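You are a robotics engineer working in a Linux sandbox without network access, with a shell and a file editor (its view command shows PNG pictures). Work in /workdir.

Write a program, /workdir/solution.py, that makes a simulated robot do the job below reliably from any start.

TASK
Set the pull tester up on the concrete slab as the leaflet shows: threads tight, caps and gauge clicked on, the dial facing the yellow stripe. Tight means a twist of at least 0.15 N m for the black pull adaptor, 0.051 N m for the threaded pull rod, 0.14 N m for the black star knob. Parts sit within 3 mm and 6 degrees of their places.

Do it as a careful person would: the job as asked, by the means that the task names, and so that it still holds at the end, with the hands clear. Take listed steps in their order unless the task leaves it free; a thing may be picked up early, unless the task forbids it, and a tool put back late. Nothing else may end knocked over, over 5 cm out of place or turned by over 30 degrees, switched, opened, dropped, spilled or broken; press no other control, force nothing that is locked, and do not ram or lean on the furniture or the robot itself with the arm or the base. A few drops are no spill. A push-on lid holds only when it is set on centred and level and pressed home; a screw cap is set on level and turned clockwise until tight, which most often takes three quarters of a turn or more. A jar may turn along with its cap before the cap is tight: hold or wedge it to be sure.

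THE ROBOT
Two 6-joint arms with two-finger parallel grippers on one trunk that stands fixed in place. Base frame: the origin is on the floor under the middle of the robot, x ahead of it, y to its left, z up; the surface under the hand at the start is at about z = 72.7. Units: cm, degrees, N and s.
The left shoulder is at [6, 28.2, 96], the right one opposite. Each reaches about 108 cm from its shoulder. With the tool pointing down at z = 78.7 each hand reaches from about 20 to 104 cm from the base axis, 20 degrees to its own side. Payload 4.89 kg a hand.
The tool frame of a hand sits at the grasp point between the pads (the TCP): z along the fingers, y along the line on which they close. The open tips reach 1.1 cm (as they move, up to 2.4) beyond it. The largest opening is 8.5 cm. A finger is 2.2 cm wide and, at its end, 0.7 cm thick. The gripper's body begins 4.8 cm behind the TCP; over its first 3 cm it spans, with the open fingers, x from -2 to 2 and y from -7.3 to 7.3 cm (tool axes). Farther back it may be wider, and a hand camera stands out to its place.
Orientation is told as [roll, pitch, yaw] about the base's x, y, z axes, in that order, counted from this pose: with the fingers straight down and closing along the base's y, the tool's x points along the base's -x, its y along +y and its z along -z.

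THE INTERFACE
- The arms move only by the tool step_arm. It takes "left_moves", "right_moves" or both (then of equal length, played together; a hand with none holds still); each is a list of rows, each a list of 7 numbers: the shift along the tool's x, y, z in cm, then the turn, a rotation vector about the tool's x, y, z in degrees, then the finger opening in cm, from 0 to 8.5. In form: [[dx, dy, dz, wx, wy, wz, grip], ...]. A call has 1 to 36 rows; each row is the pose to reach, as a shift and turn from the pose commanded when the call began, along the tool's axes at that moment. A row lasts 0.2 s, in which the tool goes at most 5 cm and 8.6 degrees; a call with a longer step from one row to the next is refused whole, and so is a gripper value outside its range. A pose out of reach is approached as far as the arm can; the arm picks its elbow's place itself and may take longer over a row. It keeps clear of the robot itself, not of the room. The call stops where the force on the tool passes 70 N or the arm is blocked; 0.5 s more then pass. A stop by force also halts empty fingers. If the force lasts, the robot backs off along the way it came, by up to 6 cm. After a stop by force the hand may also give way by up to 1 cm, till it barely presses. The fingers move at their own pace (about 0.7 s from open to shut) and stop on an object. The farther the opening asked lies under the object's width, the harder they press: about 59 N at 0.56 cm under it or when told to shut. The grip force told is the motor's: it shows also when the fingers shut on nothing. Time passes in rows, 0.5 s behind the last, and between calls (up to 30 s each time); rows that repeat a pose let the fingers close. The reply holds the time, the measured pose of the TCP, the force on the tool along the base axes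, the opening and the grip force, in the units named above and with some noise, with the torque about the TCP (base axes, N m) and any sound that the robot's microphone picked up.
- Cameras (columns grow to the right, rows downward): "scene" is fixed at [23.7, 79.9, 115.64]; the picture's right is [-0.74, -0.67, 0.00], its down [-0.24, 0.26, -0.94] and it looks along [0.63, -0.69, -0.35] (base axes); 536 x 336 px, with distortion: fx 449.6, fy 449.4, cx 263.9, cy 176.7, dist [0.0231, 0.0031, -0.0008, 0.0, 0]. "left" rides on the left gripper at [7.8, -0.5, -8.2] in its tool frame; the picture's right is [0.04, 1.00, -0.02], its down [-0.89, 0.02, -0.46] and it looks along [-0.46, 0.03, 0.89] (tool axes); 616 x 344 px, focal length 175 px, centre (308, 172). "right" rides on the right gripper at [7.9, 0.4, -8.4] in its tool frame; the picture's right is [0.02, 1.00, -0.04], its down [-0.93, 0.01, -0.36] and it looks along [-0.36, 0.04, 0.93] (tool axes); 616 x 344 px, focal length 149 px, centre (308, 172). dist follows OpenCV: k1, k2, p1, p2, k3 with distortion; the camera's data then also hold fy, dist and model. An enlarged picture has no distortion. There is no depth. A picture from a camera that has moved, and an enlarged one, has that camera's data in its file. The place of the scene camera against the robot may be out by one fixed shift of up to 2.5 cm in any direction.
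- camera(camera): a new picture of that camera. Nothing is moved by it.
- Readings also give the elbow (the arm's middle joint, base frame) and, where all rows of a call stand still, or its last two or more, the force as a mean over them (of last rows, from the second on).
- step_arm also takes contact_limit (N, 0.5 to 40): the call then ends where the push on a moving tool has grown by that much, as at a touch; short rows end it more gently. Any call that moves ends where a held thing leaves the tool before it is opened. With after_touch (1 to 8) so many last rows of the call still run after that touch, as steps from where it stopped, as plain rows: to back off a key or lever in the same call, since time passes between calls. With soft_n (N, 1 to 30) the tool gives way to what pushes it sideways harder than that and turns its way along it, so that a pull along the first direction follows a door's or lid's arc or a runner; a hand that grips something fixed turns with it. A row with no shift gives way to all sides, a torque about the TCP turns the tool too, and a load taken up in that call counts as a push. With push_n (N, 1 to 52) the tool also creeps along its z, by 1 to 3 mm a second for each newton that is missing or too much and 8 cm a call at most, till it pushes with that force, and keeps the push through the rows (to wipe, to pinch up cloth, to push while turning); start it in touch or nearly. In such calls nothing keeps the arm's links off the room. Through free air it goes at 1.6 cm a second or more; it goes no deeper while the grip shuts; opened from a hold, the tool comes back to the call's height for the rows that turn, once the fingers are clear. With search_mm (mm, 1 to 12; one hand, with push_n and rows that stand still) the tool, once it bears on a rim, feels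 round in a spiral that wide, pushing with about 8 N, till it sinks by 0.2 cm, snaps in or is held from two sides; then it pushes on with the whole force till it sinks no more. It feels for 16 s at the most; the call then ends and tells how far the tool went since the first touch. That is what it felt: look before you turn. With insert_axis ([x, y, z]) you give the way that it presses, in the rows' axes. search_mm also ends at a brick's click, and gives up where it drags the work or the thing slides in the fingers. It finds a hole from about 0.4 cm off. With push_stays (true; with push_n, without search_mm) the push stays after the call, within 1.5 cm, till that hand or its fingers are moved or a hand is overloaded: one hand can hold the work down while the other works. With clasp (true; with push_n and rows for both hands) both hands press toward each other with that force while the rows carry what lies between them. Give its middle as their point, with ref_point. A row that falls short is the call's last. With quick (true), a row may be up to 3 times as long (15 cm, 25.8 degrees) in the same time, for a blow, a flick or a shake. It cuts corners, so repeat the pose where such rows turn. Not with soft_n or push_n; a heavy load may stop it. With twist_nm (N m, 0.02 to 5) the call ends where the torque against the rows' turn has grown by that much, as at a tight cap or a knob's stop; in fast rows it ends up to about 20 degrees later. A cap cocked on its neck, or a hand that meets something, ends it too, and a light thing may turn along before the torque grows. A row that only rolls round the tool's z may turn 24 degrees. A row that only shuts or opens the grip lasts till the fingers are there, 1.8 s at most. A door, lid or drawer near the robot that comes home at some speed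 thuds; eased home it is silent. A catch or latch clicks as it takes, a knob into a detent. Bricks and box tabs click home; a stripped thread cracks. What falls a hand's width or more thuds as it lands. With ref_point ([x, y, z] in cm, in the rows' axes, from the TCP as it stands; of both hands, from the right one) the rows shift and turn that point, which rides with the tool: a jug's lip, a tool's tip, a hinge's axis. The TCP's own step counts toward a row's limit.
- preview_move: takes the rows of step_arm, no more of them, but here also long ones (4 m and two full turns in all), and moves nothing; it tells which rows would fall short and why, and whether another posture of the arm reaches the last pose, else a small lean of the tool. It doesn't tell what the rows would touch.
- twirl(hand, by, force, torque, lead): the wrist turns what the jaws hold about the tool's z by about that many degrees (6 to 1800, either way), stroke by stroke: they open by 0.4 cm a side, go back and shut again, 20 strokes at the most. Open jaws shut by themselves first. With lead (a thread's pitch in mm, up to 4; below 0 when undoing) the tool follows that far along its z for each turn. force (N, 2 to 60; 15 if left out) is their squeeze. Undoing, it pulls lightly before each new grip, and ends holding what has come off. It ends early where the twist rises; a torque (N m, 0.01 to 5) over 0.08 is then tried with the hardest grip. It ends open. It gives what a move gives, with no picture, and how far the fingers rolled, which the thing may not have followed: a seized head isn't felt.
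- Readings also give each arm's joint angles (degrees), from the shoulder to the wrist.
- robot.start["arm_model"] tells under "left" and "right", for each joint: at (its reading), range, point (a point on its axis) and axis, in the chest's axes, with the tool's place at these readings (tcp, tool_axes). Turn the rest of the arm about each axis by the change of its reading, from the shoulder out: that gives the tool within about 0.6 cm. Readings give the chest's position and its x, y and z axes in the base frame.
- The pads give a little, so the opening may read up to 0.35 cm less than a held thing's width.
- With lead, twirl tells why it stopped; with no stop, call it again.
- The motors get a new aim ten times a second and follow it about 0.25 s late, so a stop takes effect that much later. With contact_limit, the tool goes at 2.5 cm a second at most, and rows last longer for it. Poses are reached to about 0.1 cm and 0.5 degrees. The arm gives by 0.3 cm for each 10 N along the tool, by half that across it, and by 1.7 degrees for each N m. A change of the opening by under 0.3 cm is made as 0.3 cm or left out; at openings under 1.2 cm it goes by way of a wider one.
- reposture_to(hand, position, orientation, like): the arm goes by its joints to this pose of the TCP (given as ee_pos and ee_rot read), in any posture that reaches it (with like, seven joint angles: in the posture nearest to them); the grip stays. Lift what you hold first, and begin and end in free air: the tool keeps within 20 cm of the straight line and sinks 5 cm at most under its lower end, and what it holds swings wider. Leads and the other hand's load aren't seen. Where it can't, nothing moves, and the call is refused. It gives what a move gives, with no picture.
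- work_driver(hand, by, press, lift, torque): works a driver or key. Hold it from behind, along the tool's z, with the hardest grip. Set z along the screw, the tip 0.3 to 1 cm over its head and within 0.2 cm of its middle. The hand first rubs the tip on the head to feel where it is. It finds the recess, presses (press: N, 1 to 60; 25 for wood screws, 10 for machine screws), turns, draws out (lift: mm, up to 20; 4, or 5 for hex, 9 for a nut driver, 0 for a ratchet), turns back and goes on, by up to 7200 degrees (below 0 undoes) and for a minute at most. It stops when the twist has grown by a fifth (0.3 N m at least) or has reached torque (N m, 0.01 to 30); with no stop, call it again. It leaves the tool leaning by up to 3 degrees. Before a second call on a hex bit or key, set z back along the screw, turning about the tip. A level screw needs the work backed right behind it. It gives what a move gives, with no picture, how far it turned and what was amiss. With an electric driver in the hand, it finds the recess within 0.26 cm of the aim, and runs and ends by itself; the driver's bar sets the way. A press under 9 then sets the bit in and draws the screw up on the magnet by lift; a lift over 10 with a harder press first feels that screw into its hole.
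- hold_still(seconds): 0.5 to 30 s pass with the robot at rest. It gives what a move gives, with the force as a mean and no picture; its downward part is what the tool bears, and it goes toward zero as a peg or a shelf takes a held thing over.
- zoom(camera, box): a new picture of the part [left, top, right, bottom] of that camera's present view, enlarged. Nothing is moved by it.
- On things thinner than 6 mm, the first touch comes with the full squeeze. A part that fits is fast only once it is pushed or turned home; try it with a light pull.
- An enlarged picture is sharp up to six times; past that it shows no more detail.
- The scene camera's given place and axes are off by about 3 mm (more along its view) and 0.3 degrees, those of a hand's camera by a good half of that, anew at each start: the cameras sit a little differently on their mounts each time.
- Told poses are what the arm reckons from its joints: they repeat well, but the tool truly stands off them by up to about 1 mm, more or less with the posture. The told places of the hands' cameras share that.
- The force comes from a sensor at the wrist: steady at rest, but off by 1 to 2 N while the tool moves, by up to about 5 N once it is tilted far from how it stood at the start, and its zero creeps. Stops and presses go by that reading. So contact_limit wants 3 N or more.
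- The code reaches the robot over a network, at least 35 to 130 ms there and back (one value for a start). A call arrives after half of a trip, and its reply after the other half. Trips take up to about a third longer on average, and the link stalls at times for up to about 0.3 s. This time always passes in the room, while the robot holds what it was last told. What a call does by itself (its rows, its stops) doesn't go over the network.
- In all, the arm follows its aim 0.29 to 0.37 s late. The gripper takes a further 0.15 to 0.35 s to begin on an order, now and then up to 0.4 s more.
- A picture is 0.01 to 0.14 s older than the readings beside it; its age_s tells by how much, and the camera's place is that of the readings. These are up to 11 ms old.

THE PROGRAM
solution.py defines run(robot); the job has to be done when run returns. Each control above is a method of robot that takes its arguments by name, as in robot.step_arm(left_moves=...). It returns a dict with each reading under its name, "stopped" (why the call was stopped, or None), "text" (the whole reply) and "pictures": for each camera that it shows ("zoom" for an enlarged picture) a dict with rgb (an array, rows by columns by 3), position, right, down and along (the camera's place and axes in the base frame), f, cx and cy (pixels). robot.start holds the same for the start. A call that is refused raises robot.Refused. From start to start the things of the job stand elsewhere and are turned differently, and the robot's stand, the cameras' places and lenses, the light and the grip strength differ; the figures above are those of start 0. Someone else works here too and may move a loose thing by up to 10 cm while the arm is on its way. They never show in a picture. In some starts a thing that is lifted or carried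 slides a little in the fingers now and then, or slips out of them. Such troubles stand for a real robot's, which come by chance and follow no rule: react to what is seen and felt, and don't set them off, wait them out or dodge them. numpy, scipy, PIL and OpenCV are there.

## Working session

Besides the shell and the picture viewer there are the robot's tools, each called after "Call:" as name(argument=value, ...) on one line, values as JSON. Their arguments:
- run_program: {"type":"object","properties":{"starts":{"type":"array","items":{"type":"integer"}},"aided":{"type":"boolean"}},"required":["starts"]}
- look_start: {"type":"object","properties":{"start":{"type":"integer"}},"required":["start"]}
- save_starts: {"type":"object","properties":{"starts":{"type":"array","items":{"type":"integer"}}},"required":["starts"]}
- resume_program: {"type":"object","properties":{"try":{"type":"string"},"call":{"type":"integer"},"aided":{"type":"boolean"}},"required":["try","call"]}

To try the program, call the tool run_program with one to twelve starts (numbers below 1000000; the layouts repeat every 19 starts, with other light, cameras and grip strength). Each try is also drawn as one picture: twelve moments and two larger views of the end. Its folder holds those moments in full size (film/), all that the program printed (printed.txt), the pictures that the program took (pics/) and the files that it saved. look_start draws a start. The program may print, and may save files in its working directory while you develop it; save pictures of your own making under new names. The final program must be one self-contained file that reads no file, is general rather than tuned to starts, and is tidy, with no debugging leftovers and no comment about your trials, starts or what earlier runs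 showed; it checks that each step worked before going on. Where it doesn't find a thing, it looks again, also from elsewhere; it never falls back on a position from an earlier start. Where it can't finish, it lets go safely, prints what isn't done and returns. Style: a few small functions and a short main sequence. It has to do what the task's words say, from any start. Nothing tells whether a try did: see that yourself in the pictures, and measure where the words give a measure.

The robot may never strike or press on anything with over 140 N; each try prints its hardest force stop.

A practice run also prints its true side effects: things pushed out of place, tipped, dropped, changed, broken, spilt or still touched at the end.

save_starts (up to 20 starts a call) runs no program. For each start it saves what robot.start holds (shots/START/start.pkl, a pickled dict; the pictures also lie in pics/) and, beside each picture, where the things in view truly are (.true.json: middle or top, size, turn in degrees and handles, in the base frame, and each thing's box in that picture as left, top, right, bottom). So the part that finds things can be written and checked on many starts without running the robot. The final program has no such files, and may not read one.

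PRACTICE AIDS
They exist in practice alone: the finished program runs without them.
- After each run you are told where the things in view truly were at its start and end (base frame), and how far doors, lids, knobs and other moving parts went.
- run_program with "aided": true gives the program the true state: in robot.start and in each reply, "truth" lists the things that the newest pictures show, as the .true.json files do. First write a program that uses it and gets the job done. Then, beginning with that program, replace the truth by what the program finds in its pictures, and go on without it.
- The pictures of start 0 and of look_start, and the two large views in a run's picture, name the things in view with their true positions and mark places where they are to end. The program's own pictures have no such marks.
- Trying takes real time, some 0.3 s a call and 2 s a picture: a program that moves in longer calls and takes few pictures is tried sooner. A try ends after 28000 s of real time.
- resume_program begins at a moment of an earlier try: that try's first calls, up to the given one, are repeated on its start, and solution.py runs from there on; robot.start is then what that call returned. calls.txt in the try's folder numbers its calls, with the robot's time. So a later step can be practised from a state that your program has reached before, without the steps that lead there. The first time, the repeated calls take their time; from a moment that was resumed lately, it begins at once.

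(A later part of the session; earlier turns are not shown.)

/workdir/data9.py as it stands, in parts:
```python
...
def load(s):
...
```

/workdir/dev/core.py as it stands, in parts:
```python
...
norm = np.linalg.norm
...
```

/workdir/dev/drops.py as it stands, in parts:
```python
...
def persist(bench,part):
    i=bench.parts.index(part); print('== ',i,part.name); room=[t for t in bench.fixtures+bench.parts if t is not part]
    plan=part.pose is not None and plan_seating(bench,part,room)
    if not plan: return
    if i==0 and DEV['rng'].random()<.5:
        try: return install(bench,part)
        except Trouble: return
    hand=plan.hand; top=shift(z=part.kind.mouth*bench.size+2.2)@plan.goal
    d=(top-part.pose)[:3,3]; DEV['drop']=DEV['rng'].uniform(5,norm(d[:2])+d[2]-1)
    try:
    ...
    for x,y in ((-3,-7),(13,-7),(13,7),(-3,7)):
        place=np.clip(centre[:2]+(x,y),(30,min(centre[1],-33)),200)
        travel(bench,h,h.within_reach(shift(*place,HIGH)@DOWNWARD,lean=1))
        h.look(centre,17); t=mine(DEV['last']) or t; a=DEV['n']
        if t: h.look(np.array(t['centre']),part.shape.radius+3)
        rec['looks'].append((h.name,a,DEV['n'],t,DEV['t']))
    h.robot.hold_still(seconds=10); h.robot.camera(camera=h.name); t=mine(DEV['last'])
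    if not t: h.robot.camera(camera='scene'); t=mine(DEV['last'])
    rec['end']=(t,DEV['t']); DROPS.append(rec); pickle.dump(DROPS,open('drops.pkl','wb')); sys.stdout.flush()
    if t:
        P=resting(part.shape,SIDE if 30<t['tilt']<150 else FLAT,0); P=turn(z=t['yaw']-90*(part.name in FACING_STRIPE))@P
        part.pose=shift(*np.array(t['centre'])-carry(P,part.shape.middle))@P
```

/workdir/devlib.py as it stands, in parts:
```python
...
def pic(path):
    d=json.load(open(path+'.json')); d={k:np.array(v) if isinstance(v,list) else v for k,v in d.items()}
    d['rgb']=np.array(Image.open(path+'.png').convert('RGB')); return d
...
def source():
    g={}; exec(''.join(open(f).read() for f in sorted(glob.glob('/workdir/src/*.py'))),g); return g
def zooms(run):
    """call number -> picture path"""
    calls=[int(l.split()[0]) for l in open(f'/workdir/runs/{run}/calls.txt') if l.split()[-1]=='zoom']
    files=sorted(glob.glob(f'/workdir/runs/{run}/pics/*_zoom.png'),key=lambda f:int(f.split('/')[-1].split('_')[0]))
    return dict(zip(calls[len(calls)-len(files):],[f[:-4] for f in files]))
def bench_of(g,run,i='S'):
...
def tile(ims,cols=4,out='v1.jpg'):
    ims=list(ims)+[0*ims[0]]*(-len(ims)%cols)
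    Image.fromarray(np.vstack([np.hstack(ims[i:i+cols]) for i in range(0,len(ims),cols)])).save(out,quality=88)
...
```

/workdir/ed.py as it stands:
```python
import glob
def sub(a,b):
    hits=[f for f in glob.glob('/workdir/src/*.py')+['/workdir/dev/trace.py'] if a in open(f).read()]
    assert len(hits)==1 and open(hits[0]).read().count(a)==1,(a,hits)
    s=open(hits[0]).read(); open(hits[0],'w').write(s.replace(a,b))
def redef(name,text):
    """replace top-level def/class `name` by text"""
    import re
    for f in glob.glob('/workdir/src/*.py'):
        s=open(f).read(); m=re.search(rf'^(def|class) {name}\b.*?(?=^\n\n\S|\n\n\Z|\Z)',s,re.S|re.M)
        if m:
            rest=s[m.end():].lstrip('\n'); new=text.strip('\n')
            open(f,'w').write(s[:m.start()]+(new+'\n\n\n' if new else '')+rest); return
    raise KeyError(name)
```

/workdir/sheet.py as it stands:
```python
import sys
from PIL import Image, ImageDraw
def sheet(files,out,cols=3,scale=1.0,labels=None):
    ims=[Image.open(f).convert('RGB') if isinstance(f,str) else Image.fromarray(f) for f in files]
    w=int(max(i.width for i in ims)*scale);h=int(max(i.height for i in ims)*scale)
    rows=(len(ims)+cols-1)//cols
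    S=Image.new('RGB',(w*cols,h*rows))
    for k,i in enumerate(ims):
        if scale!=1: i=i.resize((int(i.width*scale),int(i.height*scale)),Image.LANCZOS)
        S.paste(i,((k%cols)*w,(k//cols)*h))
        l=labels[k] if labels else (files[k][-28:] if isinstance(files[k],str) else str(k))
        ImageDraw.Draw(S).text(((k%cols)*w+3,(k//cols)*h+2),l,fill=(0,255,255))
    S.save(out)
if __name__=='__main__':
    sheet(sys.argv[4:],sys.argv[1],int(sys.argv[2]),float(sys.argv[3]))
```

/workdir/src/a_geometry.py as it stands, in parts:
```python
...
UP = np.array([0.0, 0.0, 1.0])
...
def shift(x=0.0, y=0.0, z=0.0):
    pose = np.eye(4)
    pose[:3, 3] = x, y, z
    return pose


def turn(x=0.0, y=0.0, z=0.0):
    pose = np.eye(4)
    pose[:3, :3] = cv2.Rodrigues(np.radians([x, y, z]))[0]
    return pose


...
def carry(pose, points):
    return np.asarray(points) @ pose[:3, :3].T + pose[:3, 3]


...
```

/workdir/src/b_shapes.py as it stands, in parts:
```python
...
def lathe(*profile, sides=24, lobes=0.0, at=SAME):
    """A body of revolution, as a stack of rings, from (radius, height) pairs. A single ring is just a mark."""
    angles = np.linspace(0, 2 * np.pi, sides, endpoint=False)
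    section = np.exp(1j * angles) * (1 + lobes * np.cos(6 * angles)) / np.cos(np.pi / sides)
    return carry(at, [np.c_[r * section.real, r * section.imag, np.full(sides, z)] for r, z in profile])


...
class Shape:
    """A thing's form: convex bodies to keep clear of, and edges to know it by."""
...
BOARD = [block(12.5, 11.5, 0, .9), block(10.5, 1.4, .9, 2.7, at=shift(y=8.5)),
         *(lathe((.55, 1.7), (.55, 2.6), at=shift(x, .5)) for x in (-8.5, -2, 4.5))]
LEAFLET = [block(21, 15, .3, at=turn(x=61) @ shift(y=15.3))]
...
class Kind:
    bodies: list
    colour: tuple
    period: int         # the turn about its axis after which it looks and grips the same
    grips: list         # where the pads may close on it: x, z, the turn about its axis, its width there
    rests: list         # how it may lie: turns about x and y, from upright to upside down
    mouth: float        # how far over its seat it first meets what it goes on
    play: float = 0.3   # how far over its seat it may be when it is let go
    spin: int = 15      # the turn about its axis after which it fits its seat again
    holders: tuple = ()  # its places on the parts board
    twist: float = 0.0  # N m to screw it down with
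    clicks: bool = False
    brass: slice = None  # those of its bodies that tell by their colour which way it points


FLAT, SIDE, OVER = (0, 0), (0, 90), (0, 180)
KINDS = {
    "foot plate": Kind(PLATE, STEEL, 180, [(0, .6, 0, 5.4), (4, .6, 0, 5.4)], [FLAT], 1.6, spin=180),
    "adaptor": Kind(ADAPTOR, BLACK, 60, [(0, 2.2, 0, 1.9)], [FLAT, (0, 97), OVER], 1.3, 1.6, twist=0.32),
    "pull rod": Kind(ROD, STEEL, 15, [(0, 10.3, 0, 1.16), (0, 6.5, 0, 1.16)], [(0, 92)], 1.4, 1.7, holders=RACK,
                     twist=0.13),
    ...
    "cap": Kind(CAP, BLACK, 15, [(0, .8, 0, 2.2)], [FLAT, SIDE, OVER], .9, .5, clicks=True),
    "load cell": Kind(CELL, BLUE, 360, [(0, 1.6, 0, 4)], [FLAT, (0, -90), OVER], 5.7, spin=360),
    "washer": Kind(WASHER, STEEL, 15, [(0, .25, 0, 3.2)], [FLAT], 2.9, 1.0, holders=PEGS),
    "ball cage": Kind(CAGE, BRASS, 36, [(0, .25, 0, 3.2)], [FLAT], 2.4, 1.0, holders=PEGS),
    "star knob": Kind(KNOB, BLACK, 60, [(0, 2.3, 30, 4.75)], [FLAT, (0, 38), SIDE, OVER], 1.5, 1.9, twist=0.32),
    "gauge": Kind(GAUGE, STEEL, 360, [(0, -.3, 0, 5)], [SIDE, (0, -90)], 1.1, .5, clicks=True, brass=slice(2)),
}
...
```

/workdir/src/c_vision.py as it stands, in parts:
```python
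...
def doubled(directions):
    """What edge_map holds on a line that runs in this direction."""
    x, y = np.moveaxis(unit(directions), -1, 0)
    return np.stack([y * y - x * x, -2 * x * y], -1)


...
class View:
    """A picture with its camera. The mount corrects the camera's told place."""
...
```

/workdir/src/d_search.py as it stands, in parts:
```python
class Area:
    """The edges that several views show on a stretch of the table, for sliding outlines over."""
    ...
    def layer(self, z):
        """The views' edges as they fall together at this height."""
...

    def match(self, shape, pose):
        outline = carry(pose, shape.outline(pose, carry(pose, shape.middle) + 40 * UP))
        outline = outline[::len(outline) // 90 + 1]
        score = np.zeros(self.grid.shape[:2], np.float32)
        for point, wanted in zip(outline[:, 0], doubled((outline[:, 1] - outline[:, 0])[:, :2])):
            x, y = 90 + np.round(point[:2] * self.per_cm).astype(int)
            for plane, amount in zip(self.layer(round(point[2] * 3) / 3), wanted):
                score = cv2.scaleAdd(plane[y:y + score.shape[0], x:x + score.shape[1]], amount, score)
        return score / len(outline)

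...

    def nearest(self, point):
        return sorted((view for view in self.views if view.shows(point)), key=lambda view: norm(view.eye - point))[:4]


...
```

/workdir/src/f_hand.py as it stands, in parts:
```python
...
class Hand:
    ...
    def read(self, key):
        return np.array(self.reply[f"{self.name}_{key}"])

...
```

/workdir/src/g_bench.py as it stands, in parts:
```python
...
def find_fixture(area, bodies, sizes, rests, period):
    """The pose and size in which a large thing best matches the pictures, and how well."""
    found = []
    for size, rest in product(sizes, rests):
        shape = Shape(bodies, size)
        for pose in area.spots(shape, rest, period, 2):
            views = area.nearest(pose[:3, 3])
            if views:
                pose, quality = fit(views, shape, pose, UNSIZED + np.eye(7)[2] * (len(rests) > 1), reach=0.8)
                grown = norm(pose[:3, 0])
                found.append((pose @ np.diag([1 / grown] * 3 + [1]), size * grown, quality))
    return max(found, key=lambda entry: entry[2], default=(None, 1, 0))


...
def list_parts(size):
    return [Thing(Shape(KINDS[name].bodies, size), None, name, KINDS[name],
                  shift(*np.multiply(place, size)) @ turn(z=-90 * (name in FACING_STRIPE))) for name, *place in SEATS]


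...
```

```bash
cd /workdir; cat > t1.py <<'E'
from devlib import *
g=source()
rows={}
for f in sorted(glob.glob('runs/021_*/drops.pkl')):
    s=int(f.split('start')[1].split('/')[0]); print(s,open(f.replace('drops.pkl','log.txt')).readlines()[-1].strip(),end='; ')
    for r in pickle.load(open(f,'rb')):
        t=r['end'][0]; S=r['state']; tab=S['fixtures'][0][1][2,3]-6*S['size']; ts=[l[3] for l in r['looks'] if l[3]]
        name=g['SEATS'][r['i']][0]
        if not t: rows.setdefault(name,[]).append(f"{s}:lost"); continue
        mv=np.linalg.norm(np.subtract(ts[0]['centre'],t['centre'])) if ts else -1
        rows.setdefault(name,[]).append(f"{s}:t{t['tilt']} z{t['foot_top_z'][0]-tab:.1f} d{np.linalg.norm(r['point'][:2]-t['centre'][:2]):.0f} h{r['point'][2]-tab:.0f}"+(f" MV{mv:.1f}" if abs(mv)>.15 else ''))
print()
for k,v in rows.items(): print(k,' | '.join(v).replace('z-0.0 ','').replace('z0.0 ','').replace('z0.1 ','').replace('z-0.1 ',''))
E
python3 t1.py
```

```text
1 END done; 10 END done; 11 END done; 13 END done; 16 END done; 2 END done; 3 END done; 4 END done; 6 END done; 7 END done; 
foot plate 1:t0 d16 h12 | 10:t180 d7 h12 | 13:t0 d0 h12 | 16:t0 d13 h12 | 2:t0 d1 h14 | 4:t0 d0 h12 | 6:t0 z6.5 d2 h12 | 7:t6 z6.0 d4 h12
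adaptor 1:t0 d0 h16 | 10:t0 d6 h13 | 11:t98 z-0.3 d20 h13 | 13:t0 d0 h15 | 16:t98 z-0.9 d6 h13 | 2:t95 z-0.6 d4 h13 | 3:t98 z-0.8 d13 h13 | 4:t98 z-0.4 d16 h13 | 6:t0 d0 h13
pull rod 1:t92 z-0.8 d18 h24 | 10:t44 z-0.5 d2 h26 | 11:t104 z-0.8 d7 h22 | 13:t92 z6.0 d8 h24 | 16:t92 z5.0 d2 h25 | 2:t92 z5.7 d3 h26 | 3:t92 z-0.7 d9 h24 | 4:t0 z1.7 d0 h26 | 6:t92 z-0.8 d7 h24 | 7:t92 z-0.4 d17 h25
leg 1:t90 z5.5 d2 h15 | 1:t90 z-0.5 d11 h17 | 10:t90 z6.1 d3 h20 | 10:t90 z-0.3 d4 h16 | 11:t90 z-0.3 d12 h15 | 11:t90 z0.7 d9 h15 | 13:t0 z1.7 d0 h15 | 13:t0 z1.7 d0 h20 | 16:t90 z-0.2 d8 h20 | 16:t90 z-0.3 d21 h14 | 2:t100 z-0.9 d17 h21 | 2:t82 z6.0 d1 h17 | 3:t0 z1.5 d0 h19 | 3:t94 z-0.3 d4 h15 | 4:t0 z1.7 d0 h20 | 4:t0 z1.7 d0 h15 | 6:t90 z0.6 d10 h20 | 6:t94 z-0.6 d14 h17 | 7:t90 z-0.4 d40 h20 | 7:t0 z1.6 d0 h15
bridge 1:t0 d2 h24 | 10:t180 d17 h25 | 11:t0 d4 h23 | 13:t0 z6.4 d1 h26 | 16:t0 d3 h24 | 2:t0 d4 h26 | 3:t0 d3 h23 | 4:t180 d13 h26 | 6:t0 d3 h26 | 7:t0 d12 h25
cap 1:t180 d6 h19 | 1:t0 z5.7 d2 h19 | 10:t0 z6.2 d3 h21 | 10:t0 z6.2 d0 h21 | 13:t180 d2 h21 | 13:t0 d1 h21 | 16:t90 z-0.4 d0 h20 | 16:t180 d5 h20 | 2:t90 d6 h21 | 2:t0 z1.1 d0 h21 | 3:t90 z-0.2 d11 h19 | 3:t0 z6.8 d2 h19 | 4:t0 d2 h21 | 4:t180 d9 h21 | 6:t90 z-69.5 d29 h17 | 6:t90 z-0.3 d18 h5 | 7:t180 d4 h16 | 7:t0 d27 h20
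load cell 1:t0 d4 h24 | 10:t27 z5.6 d3 h26 | 11:t0 d0 h24 | 13:t0 d5 h26 | 16:t0 d4 h17 | 2:t0 d2 h23 | 3:t0 d6 h24 | 4:t0 d8 h26 | 6:t12 z6.5 d3 h26 | 7:t0 d3 h14
washer 1:t0 z1.6 d0 h19 | 1:t0 z5.7 d8 h24 | 10:t180 d3 h25 | 10:t0 z0.9 d3 h26 | 11:t0 z6.8 d2 h23 | 11:t164 z0.7 d4 h24 | 13:t22 z1.4 d1 h25 | 13:t0 z1.9 d0 h22 | 16:t0 d6 h24 | 16:t0 d2 h25 | 2:t0 z1.9 d0 h26 | 2:t0 z1.1 d5 h27 | 3:t180 z6.8 d4 h23 | 3:t155 z5.5 d5 h24 | 4:t174 z6.2 d6 h25 | 4:t0 z1.8 d0 h26 | 6:t0 z1.9 d0 h5 | 6:t158 z0.9 d6 h27 | 7:t0 z1.7 d16 h24 | 7:t0 z1.7 d17 h25
ball cage 1:t0 z0.8 d2 h23 | 10:t36 z0.9 d1 h25 | 11:t155 z0.7 d2 h23 | 13:t0 z1.9 d0 h22 | 16:t36 z0.5 d1 h24 | 2:t180 d12 h26 | 3:t0 z1.6 d0 h19 | 4:t0 z1.8 d0 h21 | 6:t180 z1.0 d8 h26 | 7:t0 d14 h6
star knob 1:t0 z-68.1 d63 h25 | 10:t0 d0 h26 | 11:t52 d2 h20 | 13:t0 d0 h15 | 16:t52 z-1.8 d15 h25 | 2:t180 d8 h15 | 3:t0 d2 h21 | 4:t90 z5.0 d4 h27 | 6:t3 z6.4 d5 h27 | 7:t0 d13 h26
gauge 1:t90 z0.8 d2 h19 | 16:t90 d9 h24 | 3:t63 z-1.8 d20 h23 | 4:t90 d6 h6 | 7:t90 d2 h10
```

```bash
cd /workdir && cat >> devlib.py <<'E'
def drops():
    out=[]
    for f in sorted(glob.glob('/workdir/runs/021_*/drops.pkl')):
        run=f.split('/')[-2]
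        for r in pickle.load(open(f,'rb')):
            r['run']=run; r['s']=int(run.split('start')[1]); r['true']=r['end'][0]
            if r['true'] and r['true']['centre'][2]>60: out.append(r)
    return out
E
cat > t1.py <<'E'
from devlib import *
D=[r for r in drops() if min(abs(r['true']['tilt']-a) for a in (0,90,180,98))>3 and r['looks'][1][3]]
print([(r['s'],r['i'],r['true']['tilt']) for r in D])
ims=[]
for r in D:
    im=np.array(Image.open(zooms(r['run'])[r['looks'][1][2]]+'.png').convert('RGB'))[:,136:480]; ims.append(cv2.resize(im,(220,220)))
tile(ims,7)
E
python3 t1.py
```

```text
[(10, 2, 44), (10, 8, 27), (10, 10, 36), (11, 2, 104), (11, 10, 155), (11, 11, 164), (11, 12, 52), (13, 9, 22), (16, 10, 36), (16, 12, 52), (2, 4, 82), (3, 4, 94), (3, 11, 155), (3, 13, 63), (4, 9, 174), (6, 4, 94), (6, 8, 12), (6, 11, 158), (7, 0, 6)]
```

View /workdir/v1.jpg

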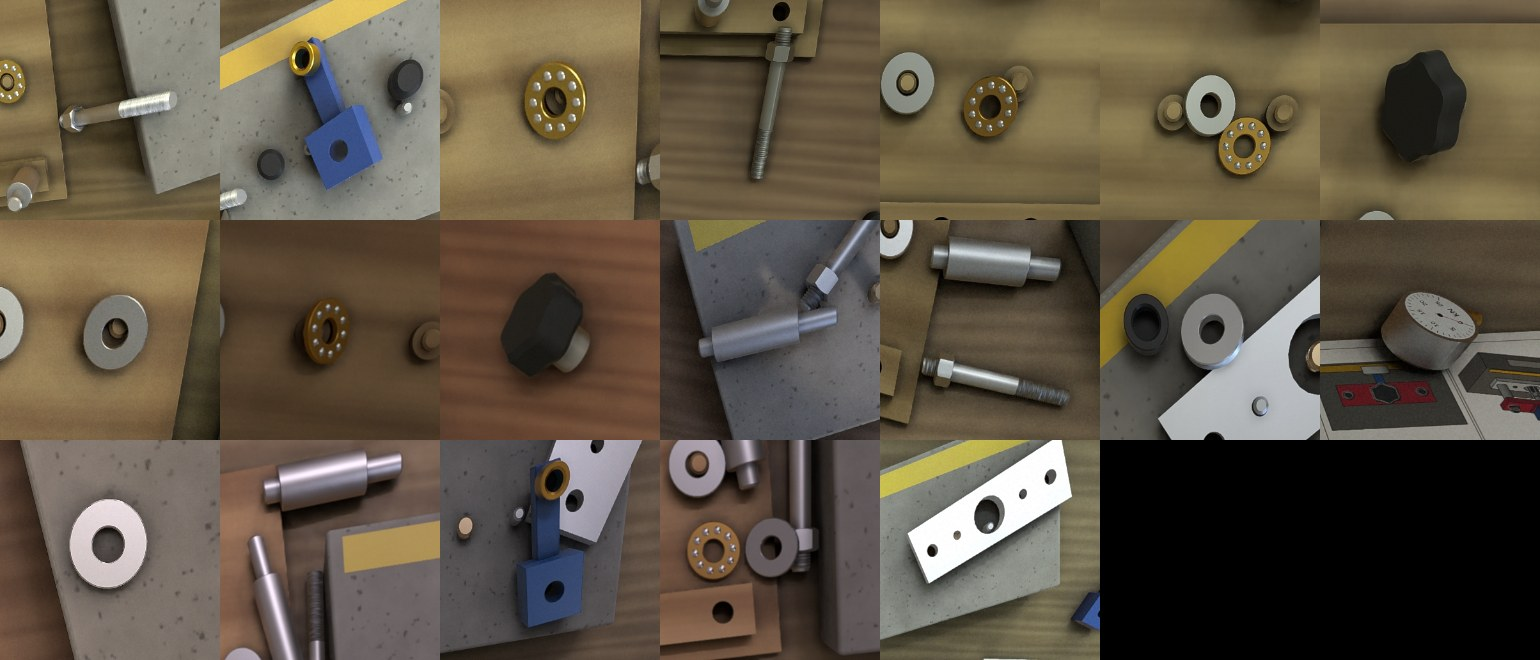

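```bash
cd /workdir && cp -r src dev/src_v20 && cat > e1.py <<'E'
from ed import *
import re
s=open('src/d_search.py').read()
a=s.index('    def match(self'); b=s.index('    def nearest(self')
s=s[:a]+'''    def match(self, outline):
        score = np.zeros(self.grid.shape[:2], np.float32)
        corners, heights = 90 + np.round(outline[:, 0, :2] * self.per_cm).astype(int), np.round(outline[:, 0, 2] * 2) / 2
        directions = doubled((outline[:, 1] - outline[:, 0])[:, :2])
        for (x, y), z, wanted in zip(corners.tolist(), heights.tolist(), directions.tolist()):
            for plane, amount in zip(self.layer(z), wanted):
                score = cv2.scaleAdd(plane[y:y + score.shape[0], x:x + score.shape[1]], amount, score)
        return score / len(outline)

    def spots(self, shape, rests, period, count):
        """The poses in which a shape most likely lies here, at the height and tilt of one of the given ones."""
        best, which, poses = -np.inf, 0, []
        for rest in rests:
            outline = shape.outline(rest, carry(rest, shape.middle) + 40 * UP)
            outline = outline[::len(outline) // 90 + 1]
            step = 130 / self.per_cm / norm(carry(rest, shape.points)[:, :2], axis=1).max()
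            for yaw in np.arange(0, period if abs(rest[2, 2]) > 0.999 else 360, step):
                poses.append(turn(z=yaw) @ rest)
                score = self.match(carry(poses[-1], outline))
                best, which = np.maximum(best, score), np.where(score > best, len(poses) - 1, which)
        peaks = np.flatnonzero(best == ndimage.maximum_filter(best, 9))
        peaks = peaks[np.argsort(-best.flat[peaks])[:count]]
        return [shift(*self.grid.reshape(-1, 3)[peak, :2]) @ poses[which.flat[peak]] for peak in peaks]

'''+s[b:]
open('src/d_search.py','w').write(s)
sub('area.spots(shape, rest, period, 2)','area.spots(shape, [rest], period, 2)')
sub('''         *(lathe((.55, 1.7), (.55, 2.6), at=shift(x, .5)) for x in (-8.5, -2, 4.5))]''',
'''         *(lathe(*step, at=shift(x, .5)) for x in (-8.5, -2, 4.5)
           for step in ([(1, .9), (1, 1.7)], [(.55, 1.7), (.55, 2.6)]))]''')
sub('[FLAT, (0, 38), SIDE, OVER]','[FLAT, 52, SIDE, OVER]'); sub('[FLAT, (0, 97), OVER]','[FLAT, 98, OVER]'); sub('[(0, 92)]','[92]')
sub('[FLAT, (0, -90), OVER]','[FLAT, -SIDE, OVER]'); sub('[SIDE, (0, -90)]','[SIDE, -SIDE]')
sub('FLAT, SIDE, OVER = (0, 0), (0, 90), (0, 180)','FLAT, SIDE, OVER = 0, 90, 180')
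sub('# how it may lie: turns about x and y, from upright to upside down','# how it may lie on a level top: its tilts about y, from upright to upside down')
redef('resting','''
def resting(shape, tilt, z):
    """The pose of a tilted shape that has its middle over the origin and its lowest point at this height."""
    pose = turn(y=tilt) @ shift(*-shape.middle)
    return shift(z=z - carry(pose, shape.points)[:, 2].min()) @ pose
''')
E
python3 e1.py
cat > t2.py <<'E'
from devlib import *
g=source(); globals().update({k:v for k,v in g.items() if k[0]!='_'})
cv2.setNumThreads(1)
def case(r):
    pickle.dump((0,r['state']),open(f"runs/{r['run']}/stateD{sys.argv[1]}.pkl",'wb')); b=bench_of(g,r['run'],'D'+sys.argv[1]); z=zooms(r['run']); b.board.shape=Shape(BOARD,b.size)
    m=b.hands[r['looks'][0][0]=='right'].mount
    return b,b.parts[r['i']],[View(pic(z[l[1]]),m) for l in r['looks']],[View(pic(z[l[2]]),m) for l in r['looks'] if l[2]!=l[1]]
if __name__=='__main__':
  out={}
  for k,r in enumerate(drops()):
    if k%2!=int(sys.argv[1]): continue
    b,p,V,Z=case(r); t=time.time(); c=np.r_[r['point'][:2],b.table]
    A=Area(V,c,(18,24),per_cm=5)
    most=90 if p.kind.rests==[FLAT] else 345 if p.kind.period==360 else 180
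    rests=[resting(p.shape,tilt,b.table+b.size*z) for tilt in range(0,most+1,15) for z in (0,1,6,7)]
    out[k]=(A.spots(p.shape,rests,p.kind.period,12),time.time()-t)
    pickle.dump(out,open(f'spots{sys.argv[1]}.pkl','wb'))
E
(OMP_NUM_THREADS=1 python3 t2.py 0 & OMP_NUM_THREADS=1 python3 t2.py 1; wait)
cat > t3.py <<'E'
from devlib import *
g=source(); globals().update({k:v for k,v in g.items() if k[0]!='_'})
S={**pickle.load(open('spots0.pkl','rb')),**pickle.load(open('spots1.pkl','rb'))}; ok=0
for k,r in enumerate(drops()):
    p=list_parts(r['state']['size'])[r['i']]; T=r['true']; P,t=S[k]
    d=[norm((carry(q,p.shape.middle)-T['centre'])*(1,1,.4)) for q in P]; j=np.argmin(d) if d[0]>.6 else 0; tilt=np.degrees(np.arccos(P[j][2,2]))
    tt=T['tilt'] if p.kind.rests!=[0] else min(T['tilt'],180-T['tilt'])
    if j==0 and d[0]<.6 and abs(tilt-tt)<17: ok+=1
    else: print(k,r['s'],p.name,'rank',j,'d',round(d[j],1),'tilt',round(tilt),tt,'off',(np.array(T['centre'])-r['point'])[:2].round(),round(t))
print(ok,len(S),np.mean([v[1] for v in S.values()]))
E
python3 t3.py
```

```text
2 1 pull rod rank 6 d 2.1 tilt 15 92 off [13. 12.] 5
3 1 leg rank 4 d 1.0 tilt 15 90 off [-0. -2.] 4
4 1 leg rank 7 d 14.2 tilt 15 90 off [10. -5.] 4
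5 1 bridge rank 0 d 0.1 tilt 180 0 off [-0.  2.] 9
6 1 cap rank 0 d 0.1 tilt 15 180 off [-3.  5.] 1
7 1 cap rank 3 d 4.4 tilt 90 0 off [-2.  1.] 1
9 1 washer rank 2 d 0.2 tilt 15 0 off [-0.  0.] 1
10 1 ball cage rank 8 d 6.1 tilt 90 0 off [ 0. -2.] 1
11 1 washer rank 3 d 0.2 tilt 0 0 off [2. 8.] 1
12 1 gauge rank 1 d 1.0 tilt 75 90 off [-2. -0.] 7
14 10 adaptor rank 4 d 0.1 tilt 0 0 off [-1. -6.] 2
15 10 pull rod rank 1 d 0.3 tilt 45 44 off [ 1. -1.] 5
16 10 leg rank 6 d 1.4 tilt 30 90 off [2. 3.] 5
17 10 leg rank 9 d 1.8 tilt 135 90 off [4. 0.] 5
18 10 bridge rank 11 d 7.8 tilt 90 180 off [-16.  -6.] 12
19 10 cap rank 2 d 0.1 tilt 15 0 off [-1. -3.] 1
21 10 load cell rank 1 d 0.3 tilt 180 27 off [-1. -2.] 11
22 10 washer rank 1 d 0.1 tilt 0 0 off [ 0. -3.] 1
23 10 ball cage rank 4 d 10.8 tilt 90 36 off [ 1. -1.] 1
24 10 washer rank 1 d 10.9 tilt 0 0 off [-0. -2.] 1
26 11 adaptor rank 2 d 13.4 tilt 180 98 off [18. -6.] 2
27 11 pull rod rank 4 d 6.5 tilt 90 104 off [7. 0.] 5
28 11 leg rank 1 d 2.5 tilt 90 90 off [12. -1.] 5
29 11 leg rank 2 d 10.3 tilt 0 90 off [ 2. -9.] 4
30 11 bridge rank 0 d 0.1 tilt 180 0 off [2. 3.] 10
32 11 washer rank 10 d 3.5 tilt 90 0 off [-0.  2.] 1
33 11 ball cage rank 11 d 5.0 tilt 90 25 off [ 1. -2.] 1
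34 11 washer rank 4 d 0.1 tilt 15 16 off [ 0. -4.] 1
35 11 star knob rank 0 d 0.5 tilt 15 52 off [-0. -2.] 3
37 13 adaptor rank 1 d 0.2 tilt 0 0 off [0. 0.] 2
38 13 pull rod rank 0 d 0.4 tilt 15 92 off [3. 7.] 6
39 13 leg rank 3 d 0.4 tilt 180 0 off [ 0. -0.] 5
40 13 leg rank 2 d 0.3 tilt 180 0 off [-0. -0.] 5
41 13 bridge rank 0 d 0.1 tilt 180 0 off [-1.  0.] 12
42 13 cap rank 0 d 0.2 tilt 0 180 off [-2.  1.] 1
45 13 washer rank 4 d 6.7 tilt 15 22 off [ 0. -0.] 1
46 13 ball cage rank 9 d 9.0 tilt 90 0 off [-0. -0.] 1
50 16 adaptor rank 2 d 0.5 tilt 90 98 off [-5. -2.] 2
51 16 pull rod rank 0 d 1.6 tilt 15 92 off [2. 2.] 6
52 16 leg rank 7 d 8.8 tilt 135 90 off [-4. -7.] 5
53 16 leg rank 2 d 0.1 tilt 90 90 off [ 7. 20.] 4
54 16 bridge rank 0 d 0.1 tilt 180 0 off [1. 2.] 10
55 16 cap rank 4 d 3.2 tilt 90 90 off [-0. -0.] 1
56 16 cap rank 0 d 0.1 tilt 0 180 off [-2.  4.] 1
58 16 washer rank 3 d 0.0 tilt 0 0 off [ 5. -4.] 1
59 16 ball cage rank 10 d 5.8 tilt 90 36 off [0. 1.] 1
60 16 washer rank 1 d 0.1 tilt 0 0 off [2. 2.] 1
61 16 star knob rank 0 d 0.4 tilt 30 52 off [  3. -15.] 3
62 16 gauge rank 0 d 1.2 tilt 90 90 off [ 6. -6.] 7
64 2 adaptor rank 4 d 0.5 tilt 90 95 off [4. 2.] 2
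65 2 pull rod rank 4 d 0.9 tilt 15 92 off [-3. -1.] 6
66 2 leg rank 6 d 9.8 tilt 165 100 off [-14. -10.] 5
67 2 leg rank 8 d 0.3 tilt 90 82 off [ 0. -1.] 5
68 2 bridge rank 0 d 0.2 tilt 180 0 off [1. 3.] 12
69 2 cap rank 3 d 0.2 tilt 15 90 off [ 1. -6.] 1
72 2 washer rank 1 d 0.2 tilt 15 0 off [-0.  0.] 1
73 2 ball cage rank 1 d 4.2 tilt 90 0 off [-8. -9.] 1
76 3 adaptor rank 3 d 0.5 tilt 15 98 off [10. -9.] 2
77 3 pull rod rank 0 d 2.0 tilt 15 92 off [ 7. -6.] 5
78 3 leg rank 0 d 0.3 tilt 180 0 off [0. 0.] 4
79 3 leg rank 9 d 1.3 tilt 15 94 off [-4. -0.] 4
80 3 bridge rank 0 d 0.2 tilt 180 0 off [ 3. -2.] 9
81 3 cap rank 3 d 0.1 tilt 15 90 off [-9. -5.] 1
82 3 cap rank 3 d 0.2 tilt 15 0 off [-2. -1.] 1
84 3 washer rank 3 d 4.4 tilt 15 0 off [ 1. -4.] 1
85 3 ball cage rank 8 d 9.6 tilt 90 0 off [ 0. -0.] 1
86 3 washer rank 11 d 3.9 tilt 90 25 off [-1. -5.] 1
88 3 gauge rank 10 d 6.5 tilt 90 63 off [12. 16.] 7
90 4 adaptor rank 4 d 0.8 tilt 15 98 off [-13.   8.] 2
91 4 pull rod rank 2 d 0.4 tilt 0 0 off [ 0. -0.] 5
92 4 leg rank 0 d 0.3 tilt 180 0 off [0. 0.] 4
93 4 leg rank 2 d 0.3 tilt 180 0 off [0. 0.] 4
98 4 washer rank 2 d 0.1 tilt 0 6 off [ 2. -6.] 1
99 4 ball cage rank 7 d 9.6 tilt 90 0 off [0. 0.] 1
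101 4 star knob rank 7 d 10.9 tilt 90 90 off [3. 3.] 3
102 4 gauge rank 1 d 0.7 tilt 90 90 off [ 1. -6.] 7
105 6 pull rod rank 3 d 2.3 tilt 15 92 off [-6. -3.] 5
106 6 leg rank 9 d 3.1 tilt 15 90 off [-9. -4.] 5
107 6 leg rank 1 d 1.8 tilt 15 94 off [-13.  -6.] 5
108 6 bridge rank 0 d 0.2 tilt 180 0 off [ 2. -2.] 10
109 6 cap rank 6 d 0.2 tilt 15 90 off [ -3. -18.] 1
111 6 washer rank 6 d 0.2 tilt 15 0 off [-0.  0.] 1
112 6 ball cage rank 5 d 5.6 tilt 90 0 off [ 4. -6.] 1
113 6 washer rank 2 d 4.6 tilt 90 22 off [ 4. -4.] 1
116 7 pull rod rank 10 d 7.4 tilt 15 92 off [-16.   4.] 5
117 7 leg rank 10 d 41.4 tilt 15 90 off [ 37. -16.] 4
118 7 leg rank 2 d 0.3 tilt 0 0 off [ 0. -0.] 4
119 7 bridge rank 0 d 0.2 tilt 180 0 off [10.  7.] 10
120 7 cap rank 0 d 0.2 tilt 0 180 off [4. 2.] 1
121 7 cap rank 5 d 16.4 tilt 180 0 off [-22. -16.] 1
122 7 load cell rank 0 d 1.3 tilt 0 0 off [-3.  1.] 11
123 7 washer rank 4 d 9.9 tilt 90 0 off [ -1. -16.] 1
124 7 ball cage rank 3 d 3.1 tilt 90 0 off [-7. 12.] 1
125 7 washer rank 8 d 10.1 tilt 90 0 off [ -1. -17.] 1
126 7 star knob rank 2 d 16.6 tilt 90 0 off [ -1. -13.] 3
127 7 gauge rank 1 d 0.3 tilt 75 90 off [ 2. -1.] 7
32 128 4.068372964859009
```

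```bash
cd /workdir && ls && wc -l src/*.py && cat src/a_geometry.py src/b_shapes.py
```

```text
build.py
data9.py
dev
devlib.py
dump.py
dump.txt
e1.py
e2.py
e3.py
ed.py
gauges.pkl
lay.py
lg.sh
mounts9.pkl
pics
r0.pkl
r1.pkl
r2.pkl
runs
sheet.py
shots
sm.sh
solution.py
spots0.pkl
spots1.pkl
src
start0
t1.py
t10.py
t11.py
t12.py
t13.py
t2.py
t3.py
t4.py
t5.py
t6.py
t7.py
t8.py
t9.py
truthlib.py
v1.jpg
v2.jpg
v_scene.jpg
   65 src/a_geometry.py
  156 src/b_shapes.py
  120 src/c_vision.py
   65 src/d_search.py
   40 src/e_calib.py
  139 src/f_hand.py
  249 src/g_bench.py
  219 src/h_handle.py
  175 src/i_job.py
 1228 total
"""Sets the pull tester up on the concrete slab. Lengths are in cm, angles in degrees."""
from dataclasses import dataclass
from itertools import product

import cv2
import numpy as np
from numpy.linalg import inv, norm
from scipy import ndimage, optimize
from scipy.spatial import ConvexHull
from scipy.spatial.transform import Rotation


class Trouble(Exception):
    """A step did not turn out as it should."""


# ---------------------------------------------------------------- poses (4 x 4 matrices)

UP = np.array([0.0, 0.0, 1.0])
SAME = np.eye(4)
DOWNWARD = np.diag([-1.0, 1.0, -1.0, 1.0])


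def shift(x=0.0, y=0.0, z=0.0):
    pose = np.eye(4)
    pose[:3, 3] = x, y, z
    return pose


def turn(x=0.0, y=0.0, z=0.0):
    pose = np.eye(4)
    pose[:3, :3] = cv2.Rodrigues(np.radians([x, y, z]))[0]
    return pose


def turn_of(pose):
    return Rotation.from_matrix(pose[:3, :3]).as_rotvec(degrees=True)


def carry(pose, points):
    return np.asarray(points) @ pose[:3, :3].T + pose[:3, 3]


def about(point, motion):
    return shift(*point) @ motion @ shift(*-np.asarray(point))


def wrap(angle):
    return (angle + 180) % 360 - 180


def unit(v):
    return v / (norm(v, axis=-1, keepdims=True) + 1e-12)


def bearing(v):
    return np.degrees(np.arctan2(v[1], v[0]))


def swing(a, b):
    """The shortest turn, as a rotation vector, that takes direction a to b."""
    axis = np.cross(a, b)
    return unit(axis) * np.degrees(np.arctan2(norm(axis), np.dot(a, b)))


# ---------------------------------------------------------------- shapes

def lathe(*profile, sides=24, lobes=0.0, at=SAME):
    """A body of revolution, as a stack of rings, from (radius, height) pairs. A single ring is just a mark."""
    angles = np.linspace(0, 2 * np.pi, sides, endpoint=False)
    section = np.exp(1j * angles) * (1 + lobes * np.cos(6 * angles)) / np.cos(np.pi / sides)
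    return carry(at, [np.c_[r * section.real, r * section.imag, np.full(sides, z)] for r, z in profile])


def block(half_x, half_y, *heights, at=SAME):
    return carry(at, [[(a * half_x, b * half_y, z) for a, b in ((1, 1), (-1, 1), (-1, -1), (1, -1))] for z in heights])


def edge_points(rings):
    """Points on a body's edges: each with a second one just ahead, and its normal if it lies on a round wall."""
    walls = unit(rings - rings.mean(1, keepdims=True)) * (rings.shape[1] > 8)
    lines = [(a, b, 0 * a) for ring in rings for a, b in zip(ring, np.roll(ring, 1, 0))]
    lines += [line for k in range(len(rings) - 1) for line in zip(rings[k], rings[k + 1], walls[k])
              if norm(line[1] - line[0]) > 0.6]
    for a, b, normal in lines:
        count = int(np.clip(norm(b - a) / 0.25, 1, 40))
        for point in np.linspace(a, b, 2 * count + 1)[1::2]:
            yield point, point + 0.01 * unit(b - a), normal


class Shape:
    """A thing's form: convex bodies to keep clear of, and edges to know it by."""

    def __init__(self, bodies, size=1.0):
        self.bodies = bodies = [body * size for body in bodies]
        self.edges = np.array([point for body in bodies for point in edge_points(body)])
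        self.points = self.edges[:, 0]
        self.middle = (self.points.min(0) + self.points.max(0)) / 2
        self.radius = norm(self.points - self.middle, axis=1).max()
        self.hulls = [np.unique(ConvexHull(body.reshape(-1, 3)).equations.round(4), axis=0)
                      for body in bodies if len(body) > 1]

    def outline(self, pose, eye):
        """The edges that can be seen from the eye, as pairs of points in the shape's own axes."""
        rays = unit(carry(inv(pose), eye) - self.points)
        along = unit(self.edges[:, 1] - self.points)
        seen = abs((self.edges[:, 2] * rays).sum(1)) <= 0.13 * norm(np.cross(along, rays), axis=1)
        for hull in self.hulls:
            slope = rays @ hull[:, :3].T + 1e-9
            crossing = -(self.points @ hull[:, :3].T + hull[:, 3] + 0.01) / slope
            seen &= np.where(slope > 0, crossing, 99).min(1) - np.where(slope < 0, crossing, 0).max(1) < 0.35
        return self.edges[seen, :2]


def twice(body):
    return [body, carry(turn(z=180), body)]


def bore(radius, *heights, x=0.0, y=0.0):
    return [lathe((radius, z), at=shift(x, y)) for z in heights]


SLAB = [block(12, 8.5, -6, 0), block(11, 0.9, 0, at=shift(y=-7.1)), lathe((.6, 0), (.6, 1.18), (.48, 1.3)),
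        *twice(lathe((.4, 0), (.4, 1.47), (.27, 1.6), at=shift(3.8)))]
BOARD = [block(12.5, 11.5, 0, .9), block(10.5, 1.4, .9, 2.7, at=shift(y=8.5)),
         *(lathe(*step, at=shift(x, .5)) for x in (-8.5, -2, 4.5)
           for step in ([(1, .9), (1, 1.7)], [(.55, 1.7), (.55, 2.6)]))]
LEAFLET = [block(21, 15, .3, at=turn(x=61) @ shift(y=15.3))]
LEAFLET_PROP = [np.vstack([LEAFLET[0], block(21, 10, 0, at=shift(y=9.5))])]
PLATE = [block(8.5, 2.7, 0, 1.2), *bore(1.68, 0, 1.2),
         *(ring for x, r in ((3.8, .43), (6.8, .63)) for side in (1, -1) for ring in bore(r, 0, 1.2, x=side * x))]
BRIDGE = [block(8.5, 2.7, 0, 1.6), *twice(block(.25, 2, 1.6, 2.1, at=shift(2.45))),
          *bore(.7, 0, 1.6), *bore(.65, 0, 1.6, x=6.8), *bore(.65, 0, 1.6, x=-6.8)]
CELL = [block(2, 2, 0, 2.8), block(2.55, .8, 0, 1.4, at=shift(4.55)), lathe((.9, 1.4), (.9, 2.8), at=shift(6.2)),
        *bore(.71, 0, 2.8), *bore(.56, 2.8, x=6.2)]
ADAPTOR = [lathe((1.35, 0), (1.35, .45)), lathe((.95, .45), (.95, 3.2), sides=6), *bore(.66, 0, 3.2)]
ROD = [lathe((.55, 0), (.55, 1.1)), lathe((.95, 1.1), (.95, 2.1), sides=6), lathe((.58, 2.1), (.58, 12.1), (.5, 12.2))]
LEG = [lathe((.6, 0), (.6, 1.1)), lathe((1.1, 1.1), (1.1, 6.9)), lathe((.6, 6.9), (.6, 9.25), (.48, 9.4))]
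CAP = [lathe((1.08, 0), (1.08, 1.4), (.8, 1.7)), *bore(.64, 0)]
WASHER = [lathe((1.58, 0), (1.58, .5)), *bore(.68, 0, .5)]
CAGE = [lathe((1.58, 0), (1.58, .55)), *bore(.68, 0, .55),
        *(lathe((.2, .55), sides=6, at=turn(z=a) @ shift(1.12)) for a in range(0, 360, 36))]
KNOB = [lathe((1.25, 0), (1.25, 1.4)), *bore(.66, 0),
        lathe((2.3, 1.4), (2.58, 1.7), (2.58, 2.9), (2.3, 3.2), sides=48, lobes=.062)]
GAUGE = [lathe((.5, -4.8), (.5, -3.7)), lathe((.8, -3.7), (.8, -2.45)),
         lathe((2.35, -1.1), (2.5, -.9), (2.5, 1.1), sides=36, at=turn(y=90))]

PEGS = [(x, .5, 1.7) for x in (-8.5, -2, 4.5)]
RACK = [(x, 8.5, 1.6) for x in (-9, -3.5, 2)]
BLACK, STEEL, BRASS = (-.8, .05, -.05), (.25, .05, -.08), (.15, .22, -.45)
RED, BLUE = (-.5, 1, 0), (-.5, -.3, .3)


@dataclass
class Kind:
    bodies: list
    colour: tuple
    period: int         # the turn about its axis after which it looks and grips the same
    grips: list         # where the pads may close on it: x, z, the turn about its axis, its width there
    rests: list         # how it may lie on a level top: its tilts about y, from upright to upside down
    mouth: float        # how far over its seat it first meets what it goes on
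    play: float = 0.3   # how far over its seat it may be when it is let go
    spin: int = 15      # the turn about its axis after which it fits its seat again
    holders: tuple = ()  # its places on the parts board
    twist: float = 0.0  # N m to screw it down with
    clicks: bool = False
    brass: slice = None  # those of its bodies that tell by their colour which way it points


FLAT, SIDE, OVER = 0, 90, 180
KINDS = {
    "foot plate": Kind(PLATE, STEEL, 180, [(0, .6, 0, 5.4), (4, .6, 0, 5.4)], [FLAT], 1.6, spin=180),
    "adaptor": Kind(ADAPTOR, BLACK, 60, [(0, 2.2, 0, 1.9)], [FLAT, 98, OVER], 1.3, 1.6, twist=0.32),
    "pull rod": Kind(ROD, STEEL, 15, [(0, 10.3, 0, 1.16), (0, 6.5, 0, 1.16)], [92], 1.4, 1.7, holders=RACK,
                     twist=0.13),
    "leg": Kind(LEG, STEEL, 15, [(0, 5.4, 0, 2.2)], [SIDE], 1.1, holders=RACK),
    "bridge": Kind(BRIDGE, RED, 180, [(3.5, .8, 0, 5.4), (6, .8, 0, 5.4)], [FLAT, SIDE, OVER], 7.3, spin=180),
    "cap": Kind(CAP, BLACK, 15, [(0, .8, 0, 2.2)], [FLAT, SIDE, OVER], .9, .5, clicks=True),
    "load cell": Kind(CELL, BLUE, 360, [(0, 1.6, 0, 4)], [FLAT, -SIDE, OVER], 5.7, spin=360),
    "washer": Kind(WASHER, STEEL, 15, [(0, .25, 0, 3.2)], [FLAT], 2.9, 1.0, holders=PEGS),
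    "ball cage": Kind(CAGE, BRASS, 36, [(0, .25, 0, 3.2)], [FLAT], 2.4, 1.0, holders=PEGS),
    "star knob": Kind(KNOB, BLACK, 60, [(0, 2.3, 30, 4.75)], [FLAT, 52, SIDE, OVER], 1.5, 1.9, twist=0.32),
    "gauge": Kind(GAUGE, STEEL, 360, [(0, -.3, 0, 5)], [SIDE, -SIDE], 1.1, .5, clicks=True, brass=slice(2)),
}
SEATS = [("foot plate", 0, 0, 0), ("adaptor", 0, 0, 0), ("pull rod", 0, 0, 2.1), ("leg", -6.8, 0, .1),
         ("leg", 6.8, 0, .1), ("bridge", 0, 0, 7), ("cap", -6.8, 0, 8.6), ("cap", 6.8, 0, 8.6),
         ("load cell", 0, 0, 8.6), ("washer", 0, 0, 11.4), ("ball cage", 0, 0, 11.9), ("washer", 0, 0, 12.5),
         ("star knob", 0, 0, 13), ("gauge", 0, -6.2, 15.1)]
FACING_STRIPE = ("load cell", "gauge")


@dataclass(eq=False)
class Thing:
    shape: Shape
    pose: np.ndarray = None
    name: str = ""
    kind: Kind = None
    seat: np.ndarray = None  # in the slab's axes

    @property
    def middle(self):
        return carry(self.pose, self.shape.middle)


class Room:
    """The space that some things take up."""

    def __init__(self, things):
        hulls = [hull @ inv(thing.pose) for thing in things if thing.pose is not None for hull in thing.shape.hulls]
        self.planes = np.float32(np.vstack(hulls).T)
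        self.firsts = np.cumsum([0] + [len(hull) for hull in hulls[:-1]])

    def gaps(self, points, radii=0.0):
        heights = np.float32(points) @ self.planes[:3] + self.planes[3]
        return np.maximum.reduceat(heights, self.firsts, axis=1).min(1) - radii

    def top(self, x, y):
        column = np.linspace((x, y, 70), (x, y, 100), 1201)
        return column[self.gaps(column) < 0.012, 2].max()
```

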